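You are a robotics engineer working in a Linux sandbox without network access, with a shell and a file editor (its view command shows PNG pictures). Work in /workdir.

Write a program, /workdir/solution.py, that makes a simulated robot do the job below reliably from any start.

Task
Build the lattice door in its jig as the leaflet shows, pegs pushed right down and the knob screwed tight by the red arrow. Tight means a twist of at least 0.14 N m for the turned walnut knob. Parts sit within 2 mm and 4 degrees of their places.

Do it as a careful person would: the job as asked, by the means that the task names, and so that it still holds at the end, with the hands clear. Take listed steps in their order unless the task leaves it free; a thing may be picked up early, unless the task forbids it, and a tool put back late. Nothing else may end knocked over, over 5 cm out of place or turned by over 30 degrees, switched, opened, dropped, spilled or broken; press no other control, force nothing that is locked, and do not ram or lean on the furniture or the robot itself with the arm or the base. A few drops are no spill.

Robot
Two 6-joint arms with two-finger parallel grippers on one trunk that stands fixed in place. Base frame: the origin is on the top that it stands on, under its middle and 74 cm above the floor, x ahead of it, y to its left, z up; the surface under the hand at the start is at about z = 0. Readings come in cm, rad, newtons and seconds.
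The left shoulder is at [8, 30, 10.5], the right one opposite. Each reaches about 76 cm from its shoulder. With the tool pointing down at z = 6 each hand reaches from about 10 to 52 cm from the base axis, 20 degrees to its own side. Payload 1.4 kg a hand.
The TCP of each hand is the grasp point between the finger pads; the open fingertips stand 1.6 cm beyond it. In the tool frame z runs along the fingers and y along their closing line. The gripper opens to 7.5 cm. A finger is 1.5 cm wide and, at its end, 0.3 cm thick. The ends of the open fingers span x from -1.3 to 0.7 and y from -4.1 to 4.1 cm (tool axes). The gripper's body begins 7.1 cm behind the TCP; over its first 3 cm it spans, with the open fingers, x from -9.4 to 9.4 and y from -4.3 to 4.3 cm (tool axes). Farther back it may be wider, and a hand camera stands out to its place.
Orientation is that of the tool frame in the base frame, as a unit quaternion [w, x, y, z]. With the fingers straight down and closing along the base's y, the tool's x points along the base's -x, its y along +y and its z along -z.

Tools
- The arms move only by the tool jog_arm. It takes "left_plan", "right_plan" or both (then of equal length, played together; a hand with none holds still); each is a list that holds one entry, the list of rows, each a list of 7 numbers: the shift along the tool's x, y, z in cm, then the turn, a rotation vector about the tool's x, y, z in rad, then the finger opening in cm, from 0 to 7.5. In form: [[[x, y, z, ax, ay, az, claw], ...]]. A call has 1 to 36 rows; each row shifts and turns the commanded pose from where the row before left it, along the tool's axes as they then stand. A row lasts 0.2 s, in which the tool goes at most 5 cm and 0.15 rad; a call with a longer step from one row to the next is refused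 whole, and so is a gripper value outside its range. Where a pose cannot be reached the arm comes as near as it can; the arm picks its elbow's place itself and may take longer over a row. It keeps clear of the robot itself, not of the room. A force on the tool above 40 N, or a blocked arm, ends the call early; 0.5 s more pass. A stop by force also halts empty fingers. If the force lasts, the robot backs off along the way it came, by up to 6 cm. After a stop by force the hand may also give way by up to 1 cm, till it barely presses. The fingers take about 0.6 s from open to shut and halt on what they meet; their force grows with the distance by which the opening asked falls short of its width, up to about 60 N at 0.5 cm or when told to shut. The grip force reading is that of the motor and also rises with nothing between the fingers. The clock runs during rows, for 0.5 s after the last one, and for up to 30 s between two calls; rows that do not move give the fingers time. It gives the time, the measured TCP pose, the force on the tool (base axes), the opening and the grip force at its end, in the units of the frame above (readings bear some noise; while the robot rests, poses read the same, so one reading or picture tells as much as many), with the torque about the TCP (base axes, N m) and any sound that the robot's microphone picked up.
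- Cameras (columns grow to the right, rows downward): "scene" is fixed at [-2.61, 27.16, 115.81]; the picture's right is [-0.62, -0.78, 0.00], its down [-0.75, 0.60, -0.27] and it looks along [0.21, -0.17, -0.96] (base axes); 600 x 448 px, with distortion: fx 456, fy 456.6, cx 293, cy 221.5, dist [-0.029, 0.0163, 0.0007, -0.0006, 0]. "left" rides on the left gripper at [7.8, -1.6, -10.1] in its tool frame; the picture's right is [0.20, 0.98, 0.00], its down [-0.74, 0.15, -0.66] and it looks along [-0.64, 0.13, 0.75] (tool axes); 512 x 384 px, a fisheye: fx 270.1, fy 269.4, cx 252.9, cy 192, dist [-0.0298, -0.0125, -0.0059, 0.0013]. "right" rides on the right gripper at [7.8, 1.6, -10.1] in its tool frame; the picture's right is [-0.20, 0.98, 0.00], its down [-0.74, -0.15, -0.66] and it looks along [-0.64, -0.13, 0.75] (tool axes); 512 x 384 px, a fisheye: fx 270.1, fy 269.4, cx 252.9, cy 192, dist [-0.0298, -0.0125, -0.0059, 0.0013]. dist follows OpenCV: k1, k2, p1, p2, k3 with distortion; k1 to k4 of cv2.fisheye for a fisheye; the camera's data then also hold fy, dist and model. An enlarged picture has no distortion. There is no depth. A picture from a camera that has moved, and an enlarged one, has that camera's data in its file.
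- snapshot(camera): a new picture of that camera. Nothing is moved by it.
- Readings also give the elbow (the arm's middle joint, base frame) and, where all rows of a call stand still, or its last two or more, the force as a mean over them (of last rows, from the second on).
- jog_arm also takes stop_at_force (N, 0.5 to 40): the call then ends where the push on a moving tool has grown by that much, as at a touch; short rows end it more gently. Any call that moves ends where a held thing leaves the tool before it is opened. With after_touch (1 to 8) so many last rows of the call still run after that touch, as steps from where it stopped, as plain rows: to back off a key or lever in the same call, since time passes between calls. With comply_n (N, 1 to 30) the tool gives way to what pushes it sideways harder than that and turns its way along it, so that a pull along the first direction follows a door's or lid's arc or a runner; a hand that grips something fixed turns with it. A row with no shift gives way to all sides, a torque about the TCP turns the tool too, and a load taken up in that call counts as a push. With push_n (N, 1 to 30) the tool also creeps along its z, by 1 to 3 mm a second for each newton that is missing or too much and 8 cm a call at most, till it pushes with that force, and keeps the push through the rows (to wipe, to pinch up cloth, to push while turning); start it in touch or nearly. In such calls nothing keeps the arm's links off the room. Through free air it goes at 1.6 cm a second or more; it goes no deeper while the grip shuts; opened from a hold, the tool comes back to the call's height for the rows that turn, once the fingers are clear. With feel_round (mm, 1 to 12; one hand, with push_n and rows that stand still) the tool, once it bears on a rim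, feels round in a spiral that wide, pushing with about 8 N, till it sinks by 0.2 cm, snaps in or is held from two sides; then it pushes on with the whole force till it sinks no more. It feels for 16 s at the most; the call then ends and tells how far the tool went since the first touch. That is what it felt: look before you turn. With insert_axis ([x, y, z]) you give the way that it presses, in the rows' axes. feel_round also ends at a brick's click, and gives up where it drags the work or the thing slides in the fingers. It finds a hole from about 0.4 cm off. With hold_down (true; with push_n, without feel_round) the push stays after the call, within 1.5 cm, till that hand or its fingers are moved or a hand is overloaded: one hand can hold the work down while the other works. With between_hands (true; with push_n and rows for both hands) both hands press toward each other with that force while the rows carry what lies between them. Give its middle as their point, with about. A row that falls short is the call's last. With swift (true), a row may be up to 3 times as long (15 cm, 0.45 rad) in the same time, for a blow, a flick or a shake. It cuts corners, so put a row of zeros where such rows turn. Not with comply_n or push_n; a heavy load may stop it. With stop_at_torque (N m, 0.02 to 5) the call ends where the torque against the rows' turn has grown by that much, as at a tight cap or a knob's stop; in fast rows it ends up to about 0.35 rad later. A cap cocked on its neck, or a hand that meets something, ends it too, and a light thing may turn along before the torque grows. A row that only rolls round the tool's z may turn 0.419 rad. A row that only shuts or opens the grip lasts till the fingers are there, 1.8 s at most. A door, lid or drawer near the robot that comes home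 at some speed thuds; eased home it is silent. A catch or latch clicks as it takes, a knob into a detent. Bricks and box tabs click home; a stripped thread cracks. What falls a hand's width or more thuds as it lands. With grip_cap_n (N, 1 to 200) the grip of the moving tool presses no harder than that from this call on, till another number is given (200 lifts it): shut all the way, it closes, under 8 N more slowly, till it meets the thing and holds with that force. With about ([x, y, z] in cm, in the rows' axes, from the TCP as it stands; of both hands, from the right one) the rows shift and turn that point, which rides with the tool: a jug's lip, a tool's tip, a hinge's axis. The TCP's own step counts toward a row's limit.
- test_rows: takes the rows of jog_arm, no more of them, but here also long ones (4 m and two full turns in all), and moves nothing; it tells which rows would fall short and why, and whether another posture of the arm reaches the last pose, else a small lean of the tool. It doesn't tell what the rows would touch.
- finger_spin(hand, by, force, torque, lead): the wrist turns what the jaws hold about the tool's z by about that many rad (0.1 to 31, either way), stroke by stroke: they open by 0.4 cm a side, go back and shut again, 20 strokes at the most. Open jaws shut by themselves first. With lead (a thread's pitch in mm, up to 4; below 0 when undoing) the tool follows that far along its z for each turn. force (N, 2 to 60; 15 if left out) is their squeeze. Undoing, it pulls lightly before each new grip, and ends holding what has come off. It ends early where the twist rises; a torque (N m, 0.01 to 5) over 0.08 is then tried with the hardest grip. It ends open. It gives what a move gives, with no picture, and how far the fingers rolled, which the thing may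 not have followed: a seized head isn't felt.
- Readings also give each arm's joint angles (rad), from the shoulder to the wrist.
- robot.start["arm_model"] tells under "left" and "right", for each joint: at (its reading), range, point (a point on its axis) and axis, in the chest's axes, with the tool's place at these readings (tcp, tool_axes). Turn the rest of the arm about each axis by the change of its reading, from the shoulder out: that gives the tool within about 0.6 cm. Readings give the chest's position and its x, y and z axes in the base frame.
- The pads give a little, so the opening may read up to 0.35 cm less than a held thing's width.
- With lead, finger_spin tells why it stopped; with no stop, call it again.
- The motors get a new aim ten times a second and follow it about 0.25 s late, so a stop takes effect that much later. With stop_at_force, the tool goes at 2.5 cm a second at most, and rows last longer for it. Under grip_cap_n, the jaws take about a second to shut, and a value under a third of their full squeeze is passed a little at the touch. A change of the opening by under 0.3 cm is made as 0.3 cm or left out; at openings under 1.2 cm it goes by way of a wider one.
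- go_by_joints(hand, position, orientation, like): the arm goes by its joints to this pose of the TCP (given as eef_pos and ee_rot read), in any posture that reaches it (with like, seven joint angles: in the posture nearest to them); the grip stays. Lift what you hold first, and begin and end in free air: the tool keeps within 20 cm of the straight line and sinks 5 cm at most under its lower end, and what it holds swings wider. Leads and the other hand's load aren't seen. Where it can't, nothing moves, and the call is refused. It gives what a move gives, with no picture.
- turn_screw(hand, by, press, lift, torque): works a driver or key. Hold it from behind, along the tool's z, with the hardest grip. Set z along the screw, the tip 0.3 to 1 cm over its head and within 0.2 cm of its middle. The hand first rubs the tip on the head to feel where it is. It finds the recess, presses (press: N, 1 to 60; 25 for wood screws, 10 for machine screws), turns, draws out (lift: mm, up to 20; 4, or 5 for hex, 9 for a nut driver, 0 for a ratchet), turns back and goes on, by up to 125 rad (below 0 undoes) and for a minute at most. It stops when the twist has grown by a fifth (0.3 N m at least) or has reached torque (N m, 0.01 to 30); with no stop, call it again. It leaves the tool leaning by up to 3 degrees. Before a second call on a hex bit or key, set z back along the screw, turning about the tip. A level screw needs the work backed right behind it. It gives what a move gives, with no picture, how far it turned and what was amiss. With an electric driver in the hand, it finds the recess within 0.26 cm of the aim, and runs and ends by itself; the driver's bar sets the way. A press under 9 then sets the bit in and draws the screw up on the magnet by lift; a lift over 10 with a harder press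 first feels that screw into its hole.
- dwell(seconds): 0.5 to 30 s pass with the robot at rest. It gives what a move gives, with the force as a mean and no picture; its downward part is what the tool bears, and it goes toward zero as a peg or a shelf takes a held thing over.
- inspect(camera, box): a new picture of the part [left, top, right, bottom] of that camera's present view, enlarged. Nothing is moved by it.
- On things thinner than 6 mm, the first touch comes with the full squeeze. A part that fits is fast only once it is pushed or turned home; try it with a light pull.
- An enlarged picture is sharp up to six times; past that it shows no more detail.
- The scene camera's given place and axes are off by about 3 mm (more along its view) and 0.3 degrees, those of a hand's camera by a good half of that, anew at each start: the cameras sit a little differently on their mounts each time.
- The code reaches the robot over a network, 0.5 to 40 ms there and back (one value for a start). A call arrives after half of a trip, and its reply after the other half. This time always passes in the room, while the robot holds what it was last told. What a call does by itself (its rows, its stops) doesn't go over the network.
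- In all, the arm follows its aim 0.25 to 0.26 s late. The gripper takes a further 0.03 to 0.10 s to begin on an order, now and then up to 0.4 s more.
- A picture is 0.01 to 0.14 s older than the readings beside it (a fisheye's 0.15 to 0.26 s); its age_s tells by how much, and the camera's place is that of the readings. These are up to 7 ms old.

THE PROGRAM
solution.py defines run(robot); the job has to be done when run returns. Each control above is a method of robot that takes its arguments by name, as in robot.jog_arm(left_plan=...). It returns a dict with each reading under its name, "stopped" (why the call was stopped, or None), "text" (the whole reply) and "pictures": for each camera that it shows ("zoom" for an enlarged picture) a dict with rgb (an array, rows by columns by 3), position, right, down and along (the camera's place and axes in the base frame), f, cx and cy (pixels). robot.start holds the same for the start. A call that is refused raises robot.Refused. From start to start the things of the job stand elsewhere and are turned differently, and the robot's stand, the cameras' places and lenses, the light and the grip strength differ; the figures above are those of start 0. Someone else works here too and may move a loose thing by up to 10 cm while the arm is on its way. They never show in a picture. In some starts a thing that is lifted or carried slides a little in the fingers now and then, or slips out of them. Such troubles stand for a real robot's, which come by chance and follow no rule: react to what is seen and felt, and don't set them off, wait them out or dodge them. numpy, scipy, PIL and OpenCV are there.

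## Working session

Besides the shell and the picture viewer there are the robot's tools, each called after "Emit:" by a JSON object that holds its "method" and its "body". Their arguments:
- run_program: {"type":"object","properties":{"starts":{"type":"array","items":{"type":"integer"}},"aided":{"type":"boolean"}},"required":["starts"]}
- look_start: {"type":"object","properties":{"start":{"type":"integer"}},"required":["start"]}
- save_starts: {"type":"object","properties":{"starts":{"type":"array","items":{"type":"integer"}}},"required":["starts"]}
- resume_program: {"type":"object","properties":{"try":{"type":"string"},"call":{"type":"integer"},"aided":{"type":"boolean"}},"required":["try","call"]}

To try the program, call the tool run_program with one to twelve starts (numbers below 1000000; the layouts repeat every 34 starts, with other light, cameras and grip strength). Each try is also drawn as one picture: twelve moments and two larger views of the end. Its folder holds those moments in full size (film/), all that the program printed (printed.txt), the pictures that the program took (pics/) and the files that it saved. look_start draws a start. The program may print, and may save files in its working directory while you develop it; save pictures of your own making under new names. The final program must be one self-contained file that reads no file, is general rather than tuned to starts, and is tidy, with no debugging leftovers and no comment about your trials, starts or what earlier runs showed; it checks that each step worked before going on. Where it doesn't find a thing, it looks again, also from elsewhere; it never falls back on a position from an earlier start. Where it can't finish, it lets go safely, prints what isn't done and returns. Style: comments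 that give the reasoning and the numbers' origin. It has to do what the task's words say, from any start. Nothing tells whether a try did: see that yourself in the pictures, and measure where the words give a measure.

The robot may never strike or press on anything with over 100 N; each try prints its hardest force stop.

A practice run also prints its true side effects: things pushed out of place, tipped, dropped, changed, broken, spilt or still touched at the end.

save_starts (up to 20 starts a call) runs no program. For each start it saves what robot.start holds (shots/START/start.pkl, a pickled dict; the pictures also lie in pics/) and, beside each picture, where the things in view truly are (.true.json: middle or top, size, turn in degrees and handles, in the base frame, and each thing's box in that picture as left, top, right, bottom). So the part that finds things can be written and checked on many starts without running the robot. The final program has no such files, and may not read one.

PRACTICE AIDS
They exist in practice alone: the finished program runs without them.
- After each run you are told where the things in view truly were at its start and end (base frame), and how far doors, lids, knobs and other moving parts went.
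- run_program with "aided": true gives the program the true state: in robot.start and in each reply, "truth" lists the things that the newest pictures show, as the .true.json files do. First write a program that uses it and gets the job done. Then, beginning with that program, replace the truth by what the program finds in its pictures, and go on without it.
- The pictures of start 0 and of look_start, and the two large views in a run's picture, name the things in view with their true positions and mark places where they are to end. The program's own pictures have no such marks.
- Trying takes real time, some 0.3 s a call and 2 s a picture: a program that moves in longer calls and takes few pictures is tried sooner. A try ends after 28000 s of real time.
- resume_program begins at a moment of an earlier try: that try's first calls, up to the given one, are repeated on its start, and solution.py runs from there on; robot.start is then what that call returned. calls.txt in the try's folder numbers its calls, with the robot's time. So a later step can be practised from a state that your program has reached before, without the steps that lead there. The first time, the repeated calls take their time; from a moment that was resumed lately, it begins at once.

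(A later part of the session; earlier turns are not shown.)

```bash
cd /workdir; cat parts/15_things.py parts/20_vision.py
```

```text
# ------------------------------------------------------------------------------- the jig and the parts
# All sizes were measured in enlarged pictures of the things themselves.

BOARD = 1.2  # the jig's board, on which the door lies
STOP_X, STOP_Y = 9.935, 12.435  # inner faces of the jig's corner stops
ARROW = [(-10.3, 0, BOARD), (-12.11, 1.21, BOARD), (-12.11, -1.21, BOARD), (-10.3, 0, BOARD)]
CORNERS = list(itertools.product((-1, 1), repeat=2))


def jig_shape():
    blocks = [box((-12.5, 12.5), (-15, 15), (0, BOARD), PLY),
              box((-6.936, 6.936), (-9.44, 9.44), (BOARD, BOARD + 0.39), BLUE)]
    for a, b in CORNERS:
        for xs, ys in (((-3.99, 0.856), (0, 0.856)), ((0, 0.856), (-3.99, 0))):
            blocks.append(box(a * np.add(STOP_X, xs), b * np.add(STOP_Y, ys), (BOARD, BOARD + 0.54), BEECH))
    return Shape(blocks, [ARROW] + [ring(a * 11.41, b * 13.92, BOARD, 0.4) for a, b in CORNERS], spacing=0.53)


def teeth(half_length, notches, width):
    """The stretches of a part's length that are left between its notches."""
    ends = [-half_length] + [x + side * width / 2 for x in notches for side in (-1, 1)] + [half_length]
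    return list(zip(ends[::2], ends[1::2]))


def member_shape(half_length, lap_side, notches, studded=False, d=(2.635, 1.3, 0.8, 0.56, 0.6, 0.43, 1.3, 0.3, 0.4)):
    """A stile (its end laps below, lap_side -1) or a rail (laps above), with blind notches toward +y."""
    lap, half_width, half_height, notch, deep, hole, inset, stud, floor = d
    shoulder, back = half_length - lap, half_width - deep
    width, height = (-half_width, half_width), (-half_height, half_height)
    blocks = [box((-shoulder, shoulder), (-half_width, back), height, CHERRY),
              box((-shoulder, shoulder), (back, half_width), (-half_height, -floor), CHERRY)]
    blocks += [box(xs, (back, half_width), (-floor, half_height), CHERRY) for xs in teeth(shoulder, notches, notch)]
    blocks += [box((end * shoulder, end * half_length), width, (0, lap_side * half_height), CHERRY) for end in (-1, 1)]
    if studded:
        blocks.append(lathe([(stud, half_height), (stud, 1.5), (stud - 0.1, 1.6)], BRASS))
    top = max(0, lap_side * half_height)
    return Shape(blocks, [ring(end * (half_length - inset), 0, top, hole) for end in (-1, 1)])


def bar_shape(half_length, notch_side, notches, d=(0.25, 0.6, 0.56, -0.02)):
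    """A lattice bar, halved from above (notch_side 1) or from below (-1) where the other bars cross it."""
    half_width, half_height, notch, floor = d
    width = (-half_width, half_width)
    blocks = [box((-half_length, half_length), width, (notch_side * floor, -notch_side * half_height), MAPLE)]
    blocks += [box(xs, width, (notch_side * floor, notch_side * half_height), MAPLE)
               for xs in teeth(half_length, notches, notch)]
    return Shape(blocks)


def brace_shape(d=(3.15, 0.2, 0.6, 0.2)):
    """A corner brace, both ends pointed at a right angle."""
    half_length, half_width, half_height, point = d
    return Shape([Block([(a * (half_length - point * abs(b)), b * half_width, c * half_height)
                         for a, c in CORNERS for b in (-1, 0, 1)], WALNUT)], spacing=0.2)


def peg_shape(d=(0.4, 1.4, 0.1, 0.14)):
    radius, half, ease, rise = d
    return Shape([lathe([(radius - ease, -half), (radius, rise - half), (radius, half - rise), (radius - ease, half)],
                        WALNUT)], spacing=0.15)


def knob_shape():
    return Shape([lathe([(0.91, -1.25), (0.91, -0.98), (0.7, -0.34)], WALNUT),
                  lathe([(0.7, -0.34), (1.4, 0.2), (1.4, 1.07), (1.28, 1.25)], WALNUT)], spacing=0.2)


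def tray_shape(d=(11.2, 13.4, 0.9, -2.7, 10.6, 1.2, 2.1, 1.25, 6.6, 3.55, 6.8, 0.6, 0.5, 0.47)):
    """The parts board with its block for pegs and its low combs."""
    x, y, top, near, far, side, high, comb, long, inner, outer, slot, slit, hole = d
    blocks = [box((-x, x), (-y, y), (0, top), PLY), box((near, far), (-12 - side, -12 + side), (top, high), BEECH)]
    for rows, middle, spans in (((long,), 6, teeth(7.2, (-6, -3, 0, 3, 6), slot)),
                                ((inner, outer), -6.1, teeth(2.8, (-1.6, 1.6), slit))):
        blocks += [box((a * row - 0.5, a * row + 0.5), np.add(middle, ys), (top, comb), BEECH)
                   for row in rows for a in (-1, 1) for ys in spans]
    return Shape(blocks, [ring(at, -12, high, hole) for at in (-1, 2.3, 5.6, 8.9)], spacing=0.53)


JIG, TRAY = jig_shape(), tray_shape()

DOWN = np.diag([-1.0, 1, -1])  # the tool's axes with the fingers straight down
TIP_CORNERS = np.array([(0.7, 0, 1.6), (-0.45, 0, 1.6)])
Grip = collections.namedtuple("Grip", "cost tool width upright")  # tool: its pose in the part's frame


def fingers_at(axes, x, floor):
    """The tool with these axes, its lowest fingertip corner at the floor and its pads' middle over x."""
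    corners, pad = TIP_CORNERS @ axes.T, axes @ (0, 0, 1.1)
    return pose((x - pad[0], -pad[1], floor - corners[:, 2].min()), axes)


class Kind:
    """A kind of part: its shape, the poses in which it looks the same, and the ways to hold it. A long part
    lies along its x and a round one along its z; +z is up in the door."""

    def __init__(self, name, shape, half, spots=(), turns=1, reversible=False):
        self.name, self.shape, self.half = name, shape, np.array(half)
        self.material, self.round = shape.blocks[0].material, not spots
        self.twins = [turned(2 * math.pi * k / turns * Z) @ turned(end * math.pi * X)
                      for k in range(turns) for end in range(1 + reversible)]
        # The ways it can lie along a heading.
        if self.round:
            self.rests = [turned(k * math.pi / 2 * Y) for k in range(2 if reversible else 4)]
        else:
            self.rests = [turned(end * math.pi * Z) @ turned(face * math.pi / 2 * X)
                          for end in range(3 - turns) for face in range(2 if reversible else 4)]
        self.grips = sorted(self.round_grips() if self.round else self.long_grips(spots), key=lambda grip: grip.cost)
        r = self.half.min()
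        self.spheres = np.array([(*place, r) for place in itertools.product(
            *(np.linspace(r - h, h - r, math.ceil((h - r) / max(r, 0.4) / 0.7) + 1) for h in self.half))])

    def long_grips(self, spots):
        """Across any face at some spots along the part; the tips stay 0.2 cm above its underside."""
        for face, x, flip, lean in itertools.product(range(4), spots, (0, 1), np.arange(-0.6, 0.81, 0.2)):
            width, height = self.half[1:][::-1 if face % 2 else 1]
            floor = max(0.2 - height, height - 1.1) if height > 0.3 else 0.03 - height
            tool = turned(face * math.pi / 2 * X) @ fingers_at(rot(flip * math.pi * Z) @ DOWN @ rot(lean * Y), x, floor)
            # The camera sees only what lies ahead of the fingers, so it is better to have more there.
            cost = 3 * abs(lean) + 2 * abs(x) / self.half[0] + 0.02 * x * (2 * flip - 1)
            yield Grip(cost, tool, 2 * width, face == 0)

    def round_grips(self):
        """By the upper end, and from the side for a part that lies."""
        radius, height = self.half[1:]
        for twin in self.twins:
            for lean in np.arange(-0.6, 0.81, 0.2):
                tool = fingers_at(DOWN @ rot(lean * Y), 0, height - 1.05)
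                yield Grip(3 * abs(lean), twin @ tool, 2 * radius, True)
            for lean in np.arange(-0.6, 0.61, 0.3):
                tool = fingers_at(DOWN @ rot(lean * Y), height - 0.45, max(0.05 - radius, -0.8))
                yield Grip(1 + 3 * abs(lean), twin @ turned(math.pi / 2 * Y) @ tool, 2 * radius, False)


STILE_SPOTS, BAR_SPOTS = (-7, -3.2, -1.7, 1.7, 3.2, 7), (-7, -3.2, -1.7, 1.7, 3.2, 7)
STUDDED = Kind("studded stile", member_shape(12.35, -1, (-5, 0, 5), True), (12.35, 1.3, 0.8), STILE_SPOTS)
PLAIN = Kind("plain stile", member_shape(12.35, -1, (-5, 0, 5)), (12.35, 1.3, 0.8), STILE_SPOTS)
RAIL = Kind("rail", member_shape(9.85, 1, (-2.5, 2.5)), (9.85, 1.3, 0.8), (-4.3, -0.7, 0.7, 4.3))
LONG = Kind("long bar", bar_shape(10.3, 1, (-5, 0, 5)), (10.3, 0.25, 0.6), BAR_SPOTS, 2)
SHORT = Kind("short bar", bar_shape(7.8, -1, (-2.5, 2.5)), (7.8, 0.25, 0.6), (-5, -0.5, 0.5, 5), 2)
BRACE = Kind("brace", brace_shape(), (3.15, 0.2, 0.6), (-2, -0.7, 0, 0.7, 2), 2, True)
PEG = Kind("peg", peg_shape(), (0.4, 0.4, 1.4), turns=24, reversible=True)
KNOB = Kind("knob", knob_shape(), (1.4, 1.4, 1.25), turns=24)
KINDS = [STUDDED, PLAIN, RAIL, LONG, SHORT, BRACE, PEG, KNOB]


class Slot:
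    """A part's place in the jig's frame. Each guide (slot, x, y, axes) names an earlier part that it has to
    meet at that point, along those axes."""

    def __init__(self, kind, x, y, height, yaw=0.0, guides=()):
        self.kind, self.pose, self.guides = kind, pose((x, y, BOARD + height), rot(yaw * math.pi * Z)), guides


def leaflet():
    """The leaflet's steps, each a list of slots whose order is free. The red arrow lies toward -x."""
    stiles = {a: Slot(kind, a * 8.55, 0, 0.8, a / 2) for a, kind in ((-1, STUDDED), (1, PLAIN))}
    rails = {b: Slot(RAIL, 0, b * 11.05, 0.8, (b + 1) / 2, [(stiles[a], a * 8.55, b * 11.05, "xy") for a in stiles])
             for b in (-1, 1)}
    pegs = [Slot(PEG, a * 8.55, b * 11.05, 1.4, 0, [(rails[b], a * 8.55, b * 11.05, "xy")]) for a, b in CORNERS]
    longs = {a: Slot(LONG, a * 2.5, 0, 1.0, 0.5, [(rails[b], a * 2.5, b * 10, "xy") for b in rails]) for a in (-1, 1)}
    shorts = {b: Slot(SHORT, 0, b * 5, 1.0, 0, [(stiles[a], a * 7.5, b * 5, "xy") for a in stiles]
                      + [(longs[a], a * 2.5, b * 5, "xy") for a in longs]) for b in (0, -1, 1)}
    braces = [Slot(BRACE, a * 5, b * 7.5, 1.0, -a * b / 4,
                   [(longs[a], a * 2.75, b * 9.75, "x"), (rails[b], a * 2.75, b * 9.75, "y"),
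                    (stiles[a], a * 7.25, b * 5.25, "x"), (shorts[b], a * 7.25, b * 5.25, "y")]) for a, b in CORNERS]
    knob = Slot(KNOB, -8.55, 0, 2.85, 0, [(stiles[-1], -8.55, 0, "xy")])
    return [[stiles[-1]], [stiles[1]], list(rails.values()), pegs, list(longs.values()), list(shorts.values()),
            braces, [knob]]


# ------------------------------------------------------------------------------------------------ vision

# Materials as log(R/G), log(G/B) with their scatter, and the range of log(G) about that of lit plywood.
# Adding 14 to the 8-bit values undoes the toe of the sRGB curve, so that shade leaves these ratios alone.
COLOURS = np.array([
    (-0.048, 0.028, 0.030, -1.40, -0.10),  # mat
    (0.040, 0.050, 0.040, -2.50, -0.80),  # black
    (-0.138, -0.057, 0.030, -0.70, 0.40),  # blue
    (0.163, 0.329, 0.040, -0.90, 0.35),  # plywood
    (0.273, 0.426, 0.045, -1.00, 0.30),  # beech
    (0.515, 0.415, 0.055, -1.40, -0.10),  # cherry
    (0.305, 0.230, 0.055, -2.00, -0.50),  # walnut
    (0.110, 0.205, 0.035, -0.60, 0.60),  # maple
    (0.028, 0.056, 0.030, -0.50, 0.80),  # white
    (0.220, 0.850, 0.120, -1.60, 0.50),  # brass
], np.float32)
# Side faces take on the colour of what lies beside them, so each material may partly pass for some others.
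KIN = np.eye(OTHER + 1, dtype=np.float32)
KIN[MAPLE, [PLY, BEECH, WHITE]] = 0.35, 0.35, 0.5
KIN[WALNUT, [CHERRY, BLACK]] = 0.45, 0.25
KIN[CHERRY, WALNUT] = 0.3


def chroma(rgb):
    return np.log(rgb + np.float32(14)) @ np.array([[1, 0, 0], [-1, 1, 1], [0, -1, 0]], np.float32)


class Palette:
    """Tells materials apart for one camera, whose cast and gain are taken from the jig's plywood and panel."""

    def __init__(self):
        self.offset, self.gain, self.doubt = np.array([0, 0, math.log(150)], np.float32), 1.0, 2.0

    def learn(self, plywood, panel):
        plywood, panel = chroma(plywood), chroma(panel)
        span = COLOURS[PLY, :2] - COLOURS[BLUE, :2]
        self.gain = float((plywood - panel)[:2] @ span / (span @ span))
        middle = (plywood + panel)[:2] / 2 - self.gain * (COLOURS[PLY, :2] + COLOURS[BLUE, :2]) / 2
        self.offset, self.doubt = np.array([*middle, plywood[2]], np.float32), 1.0

    def shares(self, rgb):
        """The likelihood of each material, along a new last axis."""
        c = (chroma(rgb) - self.offset)[..., None]
        hue = (c[..., 0, :] / self.gain - COLOURS[:, 0]) ** 2 + (c[..., 1, :] / self.gain - COLOURS[:, 1]) ** 2
        light = np.maximum(np.maximum(COLOURS[:, 3] - c[..., 2, :], c[..., 2, :] - COLOURS[:, 4]), 0)
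        misfit = (hue / COLOURS[:, 2] ** 2 + (light / 0.12) ** 2) / self.doubt ** 2
        weight = (1 + misfit / 8) ** -5
        weight = np.concatenate([weight, np.full_like(weight[..., :1], 0.002)], axis=-1)
        return weight / weight.sum(axis=-1, keepdims=True)


class View:
    """A picture without distortion, the pose of its camera, and the bodies of the robot that block it."""

    def __init__(self, picture, camera, palette, blockers=()):
        self.rgb, self.f = picture["rgb"], picture["f"]
        self.centre = np.array([picture["cx"], picture["cy"]])
        self.camera, self.palette, self.blockers = camera, palette, list(blockers)
        self.size, self.balls = np.array(self.rgb.shape[1::-1]), np.zeros((0, 4))

    def project(self, points):
        local = apply(inv(self.camera), points)
        return self.centre + self.f * local[..., :2] / np.maximum(local[..., 2:], 0.1)

    def inside(self, pixels, border=2):
        return np.all((pixels >= border) & (pixels <= self.size - 1 - border), axis=-1)

    def rays(self, pixels):
        flat = (np.asarray(pixels, float) - self.centre) / self.f
        return unit(flat @ self.camera[:3, :2].T + self.camera[:3, 2])

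    def on_level(self, pixels, height):
        rays = self.rays(pixels)
        return self.camera[:3, 3] + rays * ((height - self.camera[2, 3]) / np.minimum(rays[..., 2:], -0.02))

    def hidden(self, points, bodies=()):
        """Which points are behind one of the bodies, each a (shape, pose, margin), or behind the robot."""
        rays, balls = points - self.camera[:3, 3], self.balls[:, :3] - self.camera[:3, 3]
        lengths, hidden = np.linalg.norm(rays, axis=1), np.zeros(len(points), bool)
        for ball, radius in zip(balls, self.balls[:, 3]):
            if radius > 1.5 and ball @ self.camera[:3, 2] > 0:
                ahead = np.clip(rays @ ball / lengths, 0, None)
                hidden |= (ball @ ball - ahead ** 2 < (radius + 0.5) ** 2) & (ahead < lengths + radius)
        for shape, where, margin in itertools.chain(bodies, self.blockers):
            back = inv(where)
            hidden |= shape.hides(apply(back, self.camera[:3, 3]), apply(back, points), margin)
        return hidden

    def colours(self, pixels, blur=0.0):
        image = cv2.GaussianBlur(self.rgb, (0, 0), blur) if blur else self.rgb
        grid = np.ascontiguousarray(pixels, np.float32)
        return cv2.remap(image.astype(np.float32), grid, None, cv2.INTER_LINEAR, borderMode=cv2.BORDER_REPLICATE)


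class Trace:
    """The edge samples of some bodies that show in one view, and how they slide across themselves in the
    picture when all the bodies move by a small twist in a given frame."""

    def __init__(self, view, bodies, frame, others):
        eye, found = view.camera[:3, 3], []
        for number, (shape, where) in enumerate(bodies):
            rows = shape.rows
            sight = unit(apply(inv(where), eye) - rows[:, :3])
            one, other = np.sum(rows[:, 6:9] * sight, axis=1), np.sum(rows[:, 9:12] * sight, axis=1)
            outline = ((one > 0) != (other > 0)) & ~shape.hollow
            # A crease beside a face that is seen almost edge-on merges with the outline next to it.
            crease = np.where(shape.hollow, np.sum(shape.hollow_face * sight, axis=1), np.minimum(one, other)) > 0.08
            shows = outline | (crease & ~shape.smooth)
            rows, axes = rows[shows], where[:3, :3].T
            found.append(np.column_stack([apply(where, rows[:, :3]), rows[:, 3:6] @ axes,
                                          (rows[:, 6:9] + rows[:, 9:12]) @ axes, rows[:, 12], outline[shows],
                                          np.full(len(rows), number), np.flatnonzero(shows)]))
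        found = np.vstack(found)
        found = found[view.inside(view.project(found[:, :3]), 3)]
        found = found[~view.hidden(found[:, :3], [(shape, where, -0.01) for shape, where in bodies] + list(others))]
        self.view, self.points, self.pixels = view, found[:, :3], view.project(found[:, :3])
        self.material, self.body, self.row = (found[:, k].astype(int) for k in (9, 11, 12))
        self.outline = found[:, 10] > 0
        along = (view.project(self.points + 0.01 * found[:, 3:6]) - self.pixels) * 100
        self.length = np.linalg.norm(along, axis=1)
        self.weight = np.minimum(self.length / 4, 1)  # samples less than 4 px apart tell the same thing
        self.along = unit(along)
        across = self.along[:, ::-1] * [1, -1]
        local = apply(inv(view.camera), self.points)
        push = np.column_stack([across, -np.sum(across * local[:, :2], axis=1) / local[:, 2]]) * view.f / local[:, 2:]
        push = push @ view.camera[:3, :3].T
        outward = np.where(np.sum(push * found[:, 6:9], axis=1) < 0, -1.0, 1.0)[:, None]
        self.across, push = across * outward, push * outward @ frame[:3, :3]
        self.slide = np.hstack([push, np.cross(apply(inv(frame), self.points), push)])

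    def read(self, stride, reach):
        """Along each sample's normal, from -reach to reach strides: the size of the colour step, and a
        response from 0 to 1 that tells how much the place looks like this edge of this material."""
        steps = np.arange(-reach - 2, reach + 3) * stride
        sideways = self.along * np.clip(self.length / 4, 0.5, 1.5 * stride)[:, None]
        grid = self.pixels[:, None] + steps[:, None] * self.across[:, None]
        grid = np.vstack([grid - sideways[:, None], grid, grid + sideways[:, None]])
        colour = self.view.colours(grid, 0.5 * stride if stride > 1 else 0).reshape(3, -1, len(steps), 3).mean(axis=0)
        own = (self.view.palette.shares(colour) @ KIN[self.material, :, None])[..., 0]
        within, beyond = own[:, :-4], own[:, 4:]
        self.step = np.linalg.norm(colour[:, 3:-1] - colour[:, 1:-3], axis=2)
        contrast = self.step / (colour[:, 2:-2].mean(axis=2) + 30)
        edge = contrast ** 2 / (contrast ** 2 + 0.12 ** 2)
        crest = self.step / (cv2.dilate(self.step, np.ones((1, 3))) + 1e-6)
        edge *= crest ** 2
        fits = np.where(self.outline[:, None], within * (1 - 0.5 * beyond), 0.8 * np.sqrt(within * beyond))
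        fits[self.material == OTHER] = 0.7
        self.response = edge * (0.15 + 0.85 * fits)


class Fit:
    """The result of match: the motion found, its covariance, and how well the edges then agree."""

    def __init__(self, motion, covariance=None, score=0.0, support=0.0, traces=()):
        self.motion, self.covariance, self.score, self.support, self.traces = motion, covariance, score, support, traces


def search(slide, response, weight, mean, covariance, rng):
    """The twist that puts the most samples on edges: a cross-entropy search, then a sweep along each main
    axis, since the few samples that fix a long part along its length count little in the search."""
    count, width = response.shape
    start = np.arange(count) * width
    root = np.linalg.cholesky(covariance)
    slide, weighted = (slide @ root).astype(np.float32), (response * weight[:, None]).astype(np.float32)
    centre = np.linalg.solve(root, mean)

    def merit(tries, table):
        index = np.clip(tries.astype(np.float32) @ slide.T + width / 2, 0, width - 1).astype(np.int32)
        return table.ravel()[index + start].sum(axis=1) - 0.15 * np.sum((tries - centre) ** 2, axis=1)

    best, spread = np.zeros(6), np.eye(6)
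    for blur in (1.6, 1.3, 1.0, 0.8):
        table = cv2.GaussianBlur(weighted, (9, 1), blur) * blur
        tries = np.vstack([np.zeros(6), best, best + rng.standard_normal((300, 6)) @ spread.T])
        elite = tries[np.argsort(-merit(tries, table))[:20]]
        best = elite[0]
        spread = np.linalg.cholesky((elite - best).T @ (elite - best) / len(elite) + 1e-4 * np.eye(6))
    for axis in np.tile(np.linalg.eigh(slide.T @ slide)[1].T[::-1], (2, 1)):
        tries = best + np.linspace(-1, 1, 41)[:, None] ** 3 * 3 * axis
        best = tries[np.argmax(merit(tries, table))]
    return root @ best


def polish(traces, reach, mean, covariance, start):
    """Robust least squares on the nearest edge crests, found to a fraction of a pixel."""
    slide, step, response, weight = (np.concatenate([getattr(t, name) for t in traces])
                                     for name in ("slide", "step", "response", "weight"))
    left, here, right = step[:, :-2], step[:, 1:-1], step[:, 2:]
    crests = np.arange(1 - reach, reach) + 0.5 * (left - right) / np.minimum(left - 2 * here + right, -1e-6)
    strength = np.where((here >= left) & (here > right), response[:, 1:-1], 0)
    prior, six, each = np.linalg.inv(covariance), start, np.arange(len(slide))
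    for width in (1.5, 1.2, 0.9, 0.7, 0.6, 0.6):
        pull = strength * np.exp(-0.5 * ((crests - (slide @ six)[:, None]) / width) ** 2)
        nearest = pull.argmax(axis=1)
        trust = weight * pull[each, nearest] / 0.4 ** 2  # a good crest is true to about 0.4 px
        information = slide.T @ (trust[:, None] * slide) + prior
        six = np.linalg.solve(information, slide.T @ (trust * crests[each, nearest]) + prior @ mean)
    agreed = (strength * np.exp(-0.5 * (crests - (slide @ six)[:, None]) ** 2)).max(axis=1)
    split = np.cumsum([len(t.weight) for t in traces])[:-1]
    for trace, a, b in zip(traces, np.split(agreed, split), np.split(crests[each, nearest] - slide @ six, split)):
        trace.agreed, trace.miss = a, b
    return six, np.linalg.inv(information), float(agreed @ weight), float(weight.sum())


def match(views, bodies, frame, doubt, others=()):
    """Find the common motion of the bodies, each a (shape, pose), that lays their edges on those in the
    views. doubt holds the standard deviations (or the covariance) of that motion's twist in the given frame."""
    prior = np.diag(np.square(doubt)) if np.ndim(doubt) == 1 else doubt
    rng, total, window, result = np.random.default_rng(0), np.eye(4), prior, Fit(np.eye(4))
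    settled = 0
    for _ in range(7):
        motion = frame @ total @ inv(frame)
        moved = [(shape, motion @ where) for shape, where in bodies]
        traces = [t for t in (Trace(view, moved, frame @ total, others) for view in views) if len(t.weight)]
        if sum(len(t.weight) for t in traces) < 6:
            return Fit(np.eye(4))
        slide = np.vstack([t.slide for t in traces])
        scatter = np.percentile(np.sqrt(np.sum(slide @ window * slide, axis=1)), 85)
        stride, mean = max(1.0, scatter / 5), -untwist(total)
        reach = 4 if settled else int(np.clip(3 * scatter / stride + 2, 5, 15))
        for trace in traces:
            trace.read(stride, reach)
        six = np.zeros(6)
        if not settled:
            six = search(slide / stride, np.vstack([t.response for t in traces]),
                         np.concatenate([t.weight for t in traces]), mean if window is prior else six, window, rng)
        if stride > 1:
            # What is left to search is about a stride across the edges, and no more than before along them.
            left = np.linalg.inv(slide.T @ slide / len(slide) / (0.9 * stride) ** 2 + np.linalg.inv(window))
            total, window = total @ twist(six), (left + left.T) / 2
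            continue
        six, covariance, agreed, weight = polish(traces, reach, mean, prior, six)
        total = total @ twist(six)
        result = Fit(frame @ total @ inv(frame), covariance, agreed / weight, weight, traces)
        settled += 1
        if np.abs(slide @ six).max() < 1.0 or settled > 2:
            break
        window = 0.01 * window if scatter > 0.5 else window
    return result
```

```bash
cd /workdir; cat parts/30_arm.py parts/40_bench.py
```

```text
# ---------------------------------------------------------------------------------------------- the arms

# Joint ranges and link lengths are those of robot.start["arm_model"], for an arm that stands straight up.
LOW = np.array([-2.58, -1.536, 0.035, -1.536, -1.536, -2.059])
HIGH = np.array([2.58, 2.059, 3.054, 1.536, 1.536, 2.059])
UPPER_ARM, FOREARM, FOREARM_BEND, WRIST = 26.4, math.hypot(6, 24.5), math.atan2(6, 24.5), 7.4
HAND = np.array([4.4, 0, 16.63])
FOLDED = np.array([0, -0.5, 2.05, 1.4, 0, 0])  # the hand drawn in, 16 cm above the bench


def forward(base, q):
    """The tool's pose at these joint angles, and the place and the axis of each joint."""
    out, side = np.array([math.cos(q[0]), math.sin(q[0]), 0]), np.array([-math.sin(q[0]), math.cos(q[0]), 0])
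    pitches = np.array([q[1], q[1] + q[2] - FOREARM_BEND, q[1] + q[2] + q[3]])
    links = np.outer(np.sin(pitches), out) + np.outer(np.cos(pitches), Z)
    places = np.cumsum([base, 2 * out, UPPER_ARM * links[0], FOREARM * links[1], WRIST * links[2], 0 * Z], axis=0)
    front = math.cos(pitches[2]) * out - math.sin(pitches[2]) * Z
    axes = np.column_stack([front, side, links[2]]) @ rot(q[4] * X) @ rot(q[5] * Z)
    return pose(places[5] + axes @ HAND, axes), places, np.array([Z, side, side, side, front, axes[:, 2]])


def inverse(base, tool):
    """The joint angles for a pose of the tool, whatever their ranges; None beyond the links' reach."""
    x, y, z = (tool[:3, 3] - tool[:3, :3] @ HAND - base).tolist()
    (ax, bx, cx), (ay, by, cy), (_, _, cz) = tool[:3, :3].tolist()
    turn = math.atan2(y, x)
    c, s = math.cos(turn), math.sin(turn)
    pitch = math.atan2(c * cx + s * cy, cz) % (2 * math.pi)
    r, z = math.hypot(x, y) - 2 - WRIST * math.sin(pitch), z - WRIST * math.cos(pitch)
    cosine = (r * r + z * z - UPPER_ARM ** 2 - FOREARM ** 2) / (2 * UPPER_ARM * FOREARM)
    if abs(cosine) > 1:
        return None
    bend = math.acos(cosine)
    shoulder = math.atan2(r, z) - math.atan2(FOREARM * math.sin(bend), UPPER_ARM + FOREARM * cosine)
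    elbow = bend + FOREARM_BEND
    return np.array([turn, shoulder, elbow, pitch - shoulder - elbow, math.asin(min(1, max(-1, s * cx - c * cy))),
                     math.atan2(c * ay - s * ax, c * by - s * bx)])


def slack(q):
    """How far joint angles are from the ends of their ranges and from a stretched elbow."""
    return -1.0 if q is None else min((q - LOW).min(), (HIGH - q).min(), q[2] - FOREARM_BEND - 0.25)


# Sections of a finger from its tip up: z, back x, front x, and its inner and outer y from the pad's plane.
FINGER = np.array([(1.6, -0.39, 0.7, 0, 0.29), (-1.0, -3.16, 0.66, 0.064, 0.77),
                   (-3.5, -5.8, 0.75, 0.15, 1.8), (-5.3, -9.6, 0.8, 0.3, 2.7), (-7.0, -9.6, 0.8, 0.3, 2.7)])


def finger_shape(side, pieces, spacing):
    return Shape([Block([(x, side * y, z) for z, *xs, inner, outer in FINGER[k:k + 2] for x in xs
                         for y in (inner, outer)], BLACK) for k in range(pieces)], spacing=spacing)


def finger_spheres():
    spheres = []
    for z in (1.45, 1.05, 0.55, -0.05, -0.8, -1.7, -2.8, -4.2, -6.0):
        back, front, inner, outer = (np.interp(-z, -FINGER[:, 0], FINGER[:, k]) for k in range(1, 5))
        r = (outer - inner) / 2
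        count = math.ceil((front - back) / max(0.45, 1.8 * r))
        spheres += [(x, inner + r, z, r) for x in np.linspace(back + r, front - r, count)]
    return np.array(spheres)


FINGER_SPHERES = finger_spheres()
FINGER_TIPS = {side: finger_shape(side, 1, 0.2) for side in (1, -1)}
FINGERS = {side: finger_shape(side, 4, 50) for side in (1, -1)}
# The plate that carries the fingers, the motor behind it, and the camera on its stick, all with some room.
PALM_SPHERES = np.array([(x, y, -7.5, 1.7) for x in np.linspace(-8.5, -0.4, 5) for y in np.linspace(-3.2, 3.2, 4)]
                        + [(-4.4, 0, z, 3.7) for z in (-10.5, -13.5, -16.5)] + [(-8.5, 0, -9.8, 2)]
                        + [(x, 0, -11.5, 1.7) for x in (0, 2, 4, 6)] + [(8.5, y, -10.8, 2.1) for y in (-1.7, 1.7)])
PALM = Shape([box((-9.8, 0.9), (-4.5, 4.5), (-8.7, -6.2), BLACK), box((-7.6, -1.2), (-3.2, 3.2), (-22, -8.7), BLACK)],
             spacing=50)
# Spheres along the upper arm, the forearm and the wrist, as blends of the joints' places.
LINKS = np.array([np.eye(6)[k] * (1 - share) + np.eye(6)[k + 1] * share
                  for k, shares in ((1, (0.6, 0.8)), (2, (0, 0.2, 0.4, 0.6, 0.8)), (3, (0, 0.7))) for share in shares])
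LINK_RADII = np.array([6, 6, 6.5, 6.5, 6, 5.5, 5, 5, 4.5])

# What makes the true pose differ from the readings, with standard deviations: offsets of the six joints,
# their sag under the hand's weight, their backlash, a shift of the base, a twist of the tool on its wrist,
# and a last twist for what all these miss, which holds only nearby. The sag is always downward.
ERRORS = np.array([0.04, 0.012, 0.015, 0.035, 0.03, 0.04] + [0.005] * 6 + [0.0008] * 6 + [2, 2, 0.7]
                  + [0.1] * 3 + [0.003] * 3 + [0.07] * 3 + [0.003] * 3)
SAG = np.array([0] * 7 + [-0.008, -0.005, -0.005, -0.005] + [0] * 22)


class Trouble(Exception):
    """A step did not work out; the job looks again and tries anew."""


def reading_pose(reply, name):
    return pose(reply[name + "_eef_pos"], Rotation.from_quat(np.roll(reply[name + "_ee_rot"], -1)).as_matrix())


def camera_pose(picture):
    axes = np.column_stack([picture["right"], picture["down"], picture["along"]])
    return pose(picture["position"], Rotation.from_matrix(axes).as_matrix())


def carried(where, spheres):
    return np.column_stack([apply(where, spheres[:, :3]), spheres[:, 3]])


def hand_spheres(opening):
    finger = FINGER_SPHERES + [0, opening / 2, 0, 0]
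    return np.vstack([finger, finger * [1, -1, 1, 1], PALM_SPHERES])


class Arm:
    """One arm: what it was told, what it reads, and a Kalman filter's belief of where it truly is.
    While it holds a part, load is the part's kind and hold its pose in the tool's frame."""

    def __init__(self, robot, name):
        self.robot, self.name, self.side = robot, name, 1 if name == "left" else -1
        self.base = np.array([6, 30 * self.side, 10.5])
        self.errors, self.covariance = SAG.copy(), np.diag(ERRORS ** 2)
        self.read = self.aim = reading_pose(robot.start, name)
        self.q, self.flank = inverse(self.base, self.read), np.zeros(6)
        self.opening = self.width = robot.start[name + "_width"]
        self.lens = robot.start["pictures"][name]
        self.mount = self.given_mount = inv(self.read) @ camera_pose(self.lens)
        self.palette, self.reply = Palette(), robot.start
        self.load = self.hold = None

    # ---- where the arm truly is

    def model(self, q):
        """The tool's true pose at these readings, and how its twist depends on the errors."""
        tool, places, axes = forward(self.base, q)
        levers = np.cross(axes, apply(tool, (-4, 0, -9)) - places)[:, 2] / [30, 30, 30, 10, 10, 10]
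        bends = np.hstack([np.eye(6), np.diag(levers), np.diag(self.flank)])
        joints, base, fixed, local = np.split(self.errors, [18, 21, 27])
        tool, places, axes = forward(self.base + base, q + bends @ joints)
        tool = tool @ twist(fixed + local)
        back = np.kron(np.eye(2), tool[:3, :3].T)
        moves = back @ np.hstack([np.cross(axes, tool[:3, 3] - places), axes]).T
        return tool, np.hstack([moves @ bends, back[:, :3], np.eye(6), np.eye(6)])

    @property
    def tool(self):
        return self.model(self.q)[0]

    @property
    def foot(self):
        return self.base + self.errors[18:21]

    def reach(self, goal, spare=0.06):
        """Roughly the readings for a true pose, if the joints have that much to spare there; else None."""
        q = inverse(self.foot, goal)
        return None if q is None or slack(q - self.errors[:6]) < spare else q - self.errors[:6]

    def aim_for(self, goal):
        """The reading at which the tool is truly at the goal."""
        q = self.reach(goal, 0.01)
        for _ in range(2):
            if slack(q) < 0:
                raise Trouble(f"the {self.name} hand cannot reach its goal")
            aim = forward(self.base, q)[0] @ inv(self.model(q)[0]) @ goal
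            q = inverse(self.base, aim)
        return aim

    def note(self, read):
        """Take in a new reading; the local error fades with the way that the tool has gone."""
        distance, angle = gap(read, self.read)
        keep = np.ones(len(ERRORS))
        keep[-6:] = math.exp(-(distance + 20 * angle + 0.1) / 12)
        self.errors = self.errors * keep
        self.covariance = self.covariance * np.outer(keep, keep) + np.diag(ERRORS ** 2 * (1 - keep ** 2))
        q = inverse(self.base, read)
        if q is not None:
            self.flank = np.clip(self.flank + (q - self.q) / 0.003, -1, 1)
            self.q = q
        self.read = read

    def locate(self, views, bodies, others=()):
        """Correct the belief from views, all taken here, of bodies whose places are known."""
        tool, slope = self.model(self.q)
        prior = slope @ self.covariance @ slope.T
        fit = match(views, bodies, tool, 2 * prior + np.diag([0.05] * 3 + [0.002] * 3) ** 2, others)
        if fit.score < 0.17 or fit.support < 40:
            return None
        # Errors of the models do not average out along an edge, so the fit is trusted less than it claims.
        noise = 4 * fit.covariance + np.diag([0.003] * 3 + [0.0002] * 3) ** 2
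        gain = self.covariance @ slope.T @ np.linalg.inv(prior + noise)
        self.errors = self.errors + gain @ untwist(inv(tool) @ inv(fit.motion) @ tool)
        self.covariance = self.covariance - gain @ slope @ self.covariance
        self.covariance = (self.covariance + self.covariance.T) / 2
        for view in views:
            view.camera, view.blockers = self.tool @ self.mount, self.bodies()
        return fit

    def spheres(self, q, opening=None, loaded=True):
        """Spheres that fill the arm and its load at these readings."""
        tool, places, _ = forward(self.foot, q + self.errors[:6])
        spheres = [carried(tool, hand_spheres(self.width if opening is None else opening)),
                   np.column_stack([LINKS @ places, LINK_RADII])]
        if loaded and self.load:
            spheres.append(carried(tool @ self.hold, self.load.spheres))
        return np.vstack(spheres)

    def bodies(self):
        """The hand as it blocks a view."""
        tool = self.tool
        return [(FINGERS[side], tool @ pose(side * self.width / 2 * Y), 0.12) for side in (1, -1)] + [(PALM, tool, 0.5)]

    # ---- moving

    def took(self, reply):
        """Take in a call's reply. Where the call ended early, the robot's aim is where it now stands."""
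        self.reply, self.width = reply, reply[self.name + "_width"]
        self.note(reading_pose(reply, self.name))
        if reply["stopped"]:
            log("  STOP", self.name, reply["stopped"][:150])  #DBG
            self.aim = self.read
        return reply

    def play(self, aims=(), opening=None, rest=1, **options):
        """Send one row for each aim, and then rows that stand still. Tells why it stopped early, if it did."""
        self.opening = float(np.clip(self.opening if opening is None else opening, 0, 7.5))
        aims = list(aims)
        aims += [aims[-1] if aims else self.aim] * rest
        for first in range(0, len(aims), 36):
            some = aims[first:first + 36]
            rows = [untwist(inv(a) @ b).tolist() + [self.opening] for a, b in zip([self.aim] + some, some)]
            reply = self.robot.jog_arm(**{self.name + "_plan": [rows]}, **options)
            self.aim = some[-1]
            if self.took(reply)["stopped"]:
                break
        return self.reply["stopped"]

    def move(self, goal, step=1.0, **options):
        """Take the tool to a true pose along a straight line, a step (cm) in each row."""
        return self.play(line(self.aim, self.aim_for(goal), step), **options)

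    def swing(self, postures):
        """Go through these joint angles at up to 4 cm or 0.135 rad in a row, easing in and out."""
        fine = np.vstack([np.linspace(a, b, 12)[:-1] for a, b in zip(postures, postures[1:])] + [postures[-1]])
        tools = [forward(self.base, q)[0] for q in fine]
        steps = [np.max(np.divide(gap(a, b), (4, 0.135))) for a, b in zip(tools, tools[1:])]
        way = np.cumsum([0] + steps) + 1e-9 * np.arange(len(fine))
        speeds = np.minimum(1, 0.35 * np.arange(1, math.ceil(way[-1]) + 3))
        marks = np.cumsum(speeds * speeds[::-1])
        marks *= way[-1] / marks[-1]
        return self.play(forward(self.base, [np.interp(mark, way, q) for q in fine.T])[0] for mark in marks)

    # ---- seeing

    def look(self, points=None):
        """An enlarged picture that takes in these points, as far as the lens allows, or else a wide one."""
        flat = np.array([[-0.95, -1.55], [0.95, 0.35]])
        if points is not None:
            local = apply(inv(self.tool @ self.mount), points)
            flat = np.clip(local[:, :2] / np.maximum(local[:, 2:], 1), [-1.1, -1.7], [1.1, 0.6])
        middle = np.maximum((flat.min(axis=0) + flat.max(axis=0)) / 2, -0.82)
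        half = max(np.abs(flat - middle).max(), 0.14)
        # The enlargement is a square about the box, so a flat box gives its middle and its width.
        ends = middle + [[-half, 0], [half, 0]]
        radius = np.linalg.norm(ends, axis=1, keepdims=True)
        bent = np.polyval([*self.lens["dist"][::-1], 1], np.arctan(radius) ** 2) * np.arctan(radius)
        pixels = ends / (radius + 1e-9) * bent * self.lens["f"] + [self.lens["cx"], self.lens["cy"]]
        height, width = self.lens["rgb"].shape[:2]
        (left, right), row = np.clip(pixels[:, 0], 0, width), float(np.clip(pixels[:, 1].mean(), 0, height - 2))
        picture = self.robot.inspect(camera=self.name, box=[float(left), row, float(right), row + 2])["pictures"]["zoom"]
        self.note(camera_pose(picture) @ inv(self.given_mount))
        return View(picture, self.tool @ self.mount, self.palette, self.bodies())

    def find_mount(self):
        """Learn how the camera sits on the hand from the outlines of the open fingertips."""
        view = self.look(apply(self.tool, [(0, side * 5.2, z) for side in (1, -1) for z in (-1, 2)]))
        tool, view.blockers = self.tool, []
        tips = [(FINGER_TIPS[side], tool @ pose(side * self.width / 2 * Y)) for side in (1, -1)]
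        fit = match([view], tips, tool, [0.2] * 3 + [0.003] * 3)
        dump("mount", view, fit)  #DBG
        if fit.score > 0.12:
            self.mount = inv(tool) @ inv(fit.motion) @ tool @ self.mount
        log(self.name, "mount %.2f" % fit.score, deg(untwist(self.mount @ inv(self.given_mount))))  #DBG
        return fit.score > 0.12


# --------------------------------------------------------------------------------------------- the bench

# The bench's top about the jig, which is screwed to its middle. Walls stand behind its far and left edges.
BENCH_X, BENCH_Y = (-37, 39), (-59, 59)


class Thing:
    """A part that has been seen."""

    def __init__(self, kind, where):
        self.kind, self.pose, self.failures = kind, where, 0

    @property
    def place(self):
        return self.pose[:3, 3]

    def boxes(self):
        stud = [(self.pose @ pose(1.2 * Z), (0.3, 0.3, 0.4))] if self.kind is STUDDED else []
        return [(self.pose, self.kind.half)] + stud


def block_boxes(shape, where):
    return [(where @ pose((b.corners.max(axis=0) + b.corners.min(axis=0)) / 2), np.ptp(b.corners, axis=0) / 2)
            for b in shape.blocks]


class Room:
    """Boxes, each a (pose, half sizes), and spheres that an arm has to keep off."""

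    def __init__(self, boxes, spheres=np.zeros((0, 4))):
        self.back = np.array([inv(where)[:3] for where, _ in boxes], np.float32)
        self.halves, self.spheres = np.array([half for _, half in boxes], np.float32)[..., None], spheres

    def clearance(self, spheres):
        local = np.abs(self.back[..., :3] @ spheres[:, :3].T.astype(np.float32) + self.back[..., 3:]) - self.halves
        distance = np.sqrt(np.sum(np.maximum(local, 0) ** 2, axis=1)) + np.minimum(local.max(axis=1), 0)
        least = (distance - spheres[:, 3]).min()
        if len(self.spheres):
            least = min(least, (cdist(self.spheres[:, :3], spheres[:, :3]) - self.spheres[:, 3:] - spheres[:, 3]).min())
        return float(least)

    def heights(self, points):
        """The height of the boxes' tops over these points, each box taken as if it were level."""
        heights = np.zeros(len(points))
        for back, half in zip(self.back, self.halves[..., 0]):
            middle, up = -back[:, :3].T @ back[:, 3], np.abs(back[:, 2])
            near = np.flatnonzero(np.abs(points[:, :2] - middle[:2]).max(axis=1) < np.linalg.norm(half))
            local = (points[near, :2] - middle[:2]) @ back[:, :2].T
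            near = near[np.all((np.abs(local) <= half) | (up > 0.7), axis=1)]
            heights[near] = np.maximum(heights[near], middle[2] + up @ half)
        return heights


class Bench:
    """What is known to stand where, and the ways of the arms among it."""

    def __init__(self, robot):
        self.arms = [Arm(robot, "right"), Arm(robot, "left")]
        self.jig = self.tray = self.leaflet = None
        self.loose, self.placed, self.hints = [], {}, []

    def other(self, arm):
        return self.arms[arm is self.arms[0]]

    def fixtures(self, combs=True):
        """The boxes of all that a loose part may rest on."""
        boxes = [(pose(-5 * Z), (300, 300, 5))]
        if self.jig is not None:
            boxes += block_boxes(JIG, self.jig)
        if self.tray is not None:
            boxes += block_boxes(TRAY, self.tray) + [(self.tray @ pose(place), half) for place, half in COMBS if combs]
        return boxes + [b for thing in self.placed.values() for b in thing.boxes()]

    def bodies(self, margin):
        """What is fixed or built in, as it blocks a view."""
        shapes = [(JIG, self.jig)] + [(thing.kind.shape, thing.pose) for thing in self.placed.values()]
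        return [(shape, where, margin) for shape, where in shapes + [(TRAY, self.tray)] if where is not None]

    def room(self, arm, without=None):
        """All that this arm has to keep off, but for one thing."""
        boxes = self.fixtures() + [b for thing in self.loose if thing is not without for b in thing.boxes()]
        feet = [a.foot * [1, 1, 0] for a in self.arms]
        for foot in feet:
            boxes += [(pose(foot), (5, 5, 16)), (pose(foot), (4, 10.5, 0.7))]
        boxes.append((pose(np.mean(feet, axis=0) - [8, 1, 0]), (6.5, 6.5, 60)))  # the pole between the arms
        if self.jig is not None:
            boxes += [(self.jig @ pose((BENCH_X[1] + 54) * X), (50, 300, 300)),
                      (self.jig @ pose((BENCH_Y[1] + 54) * Y), (300, 50, 300))]
            # Till the leaflet is found, it may be anywhere behind the jig.
            boxes.append(self.leaflet or (self.jig @ pose((37, 5, 0)), (20, 40, 35)))
        other = self.other(arm)
        return Room(boxes, other.spheres(other.q) + [0, 0, 0, 0.5])

    def route(self, arm, end, room):
        """Postures from here to the end between which the way is free: straight, lifted, or drawn in."""
        start = inverse(arm.base, arm.aim)
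        needed = min(1.2, *(room.clearance(arm.spheres(q)) - 0.3 for q in (start, end)))

        def free(a, b):
            count = math.ceil(np.abs(b - a) @ [45, 45, 35, 20, 20, 12] / 2.5) + 1
            return all(room.clearance(arm.spheres(q)) > needed for q in np.linspace(a, b, count))

        def lifted(q, by):
            return q - by * np.eye(6)[1]

        def folded(q):
            return np.array([q[0], *FOLDED[1:5], q[5]])

        ways = [[]] + [[lifted((start + end) / 2, by)] for by in (0.1, 0.25)]
        ways += [[lifted(start, by), lifted(end, by)] for by in (0.12, 0.3)]
        ways += [[folded(start)], [folded(end)], [folded(start), folded(end)]]
        ways += [[lifted(start, 0.2), folded(start), folded(end), lifted(end, 0.2)]]
        for way in ways:
            postures = [start, *way, end]
            if all(map(free, postures, postures[1:])):
                return postures
        raise Trouble(f"no free way for the {arm.name} arm")

    def travel(self, arm, goal):
        """Take the tool through free air to a true pose, with the other arm out of the way."""
        self.park(self.other(arm))
        if arm.swing(self.route(arm, inverse(arm.base, arm.aim_for(goal)), self.room(arm))):
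            raise Trouble(f"the {arm.name} arm was stopped on its way")

    def park(self, arm):
        if np.abs(arm.q - FOLDED).max() > 0.1:
            arm.swing(self.route(arm, FOLDED, self.room(arm)))

    def vantages(self, arm, points, distance):
        """Poses of the tool, with their postures, in which the camera has some points about that far off.
        Steep views that have all the points clear of the fingers and are quickly reached come first."""
        found, points = [], np.reshape(points, (-1, 3))
        for yaw, lean, cant, row in itertools.product(np.arange(12) * math.pi / 6, np.arange(-0.4, 0.81, 0.2),
                                                      (-0.5, -0.25, 0, 0.25, 0.5), (-0.65, -0.35)):
            sight = arm.mount[:3, :3] @ unit(np.array([0, row, 1]))
            axes = rot(yaw * Z) @ DOWN @ rot(-lean * Y) @ rot(cant * X)
            tool = pose(points.mean(axis=0) - axes @ (arm.mount[:3, 3] + distance * sight), axes)
            q = arm.reach(tool, 0.1) if tool[2, 3] > 7 else None
            if q is not None:
                local = apply(inv(tool @ arm.mount), points)
                beyond = np.maximum(np.abs(local[:, :2] / local[:, 2:] - (0, -0.8)) - (0.85, 0.6), 0).max()
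                cost = math.acos(-axes[2] @ sight) + 0.6 * row + 0.12 * np.abs(q - arm.q).sum() + 3 * beyond
                found.append((cost, tool, q))
        return [entry[1:] for entry in sorted(found, key=lambda entry: entry[0])]

    def go_to_one(self, arm, choices):
        """Go to the first of these vantages that is free."""
        self.park(self.other(arm))
        room = self.room(arm)
        for tool, q in choices:
            if room.clearance(arm.spheres(q)) > 2:
                try:
                    return self.travel(arm, tool) or True
                except Trouble:
                    continue
        return False

    def view(self, arm, points=None):
        """A picture in which the other arm and the leaflet count as blocking."""
        view, other = arm.look(points), self.other(arm)
        view.balls = np.vstack([other.spheres(other.q), arm.spheres(arm.q, loaded=False)[-len(LINKS):-2]]
                               + [[(*a.foot[:2], z, 5.5) for z in (3, 8, 13)] for a in self.arms])
        keep_view(arm, view)  #DBG
        return view
```

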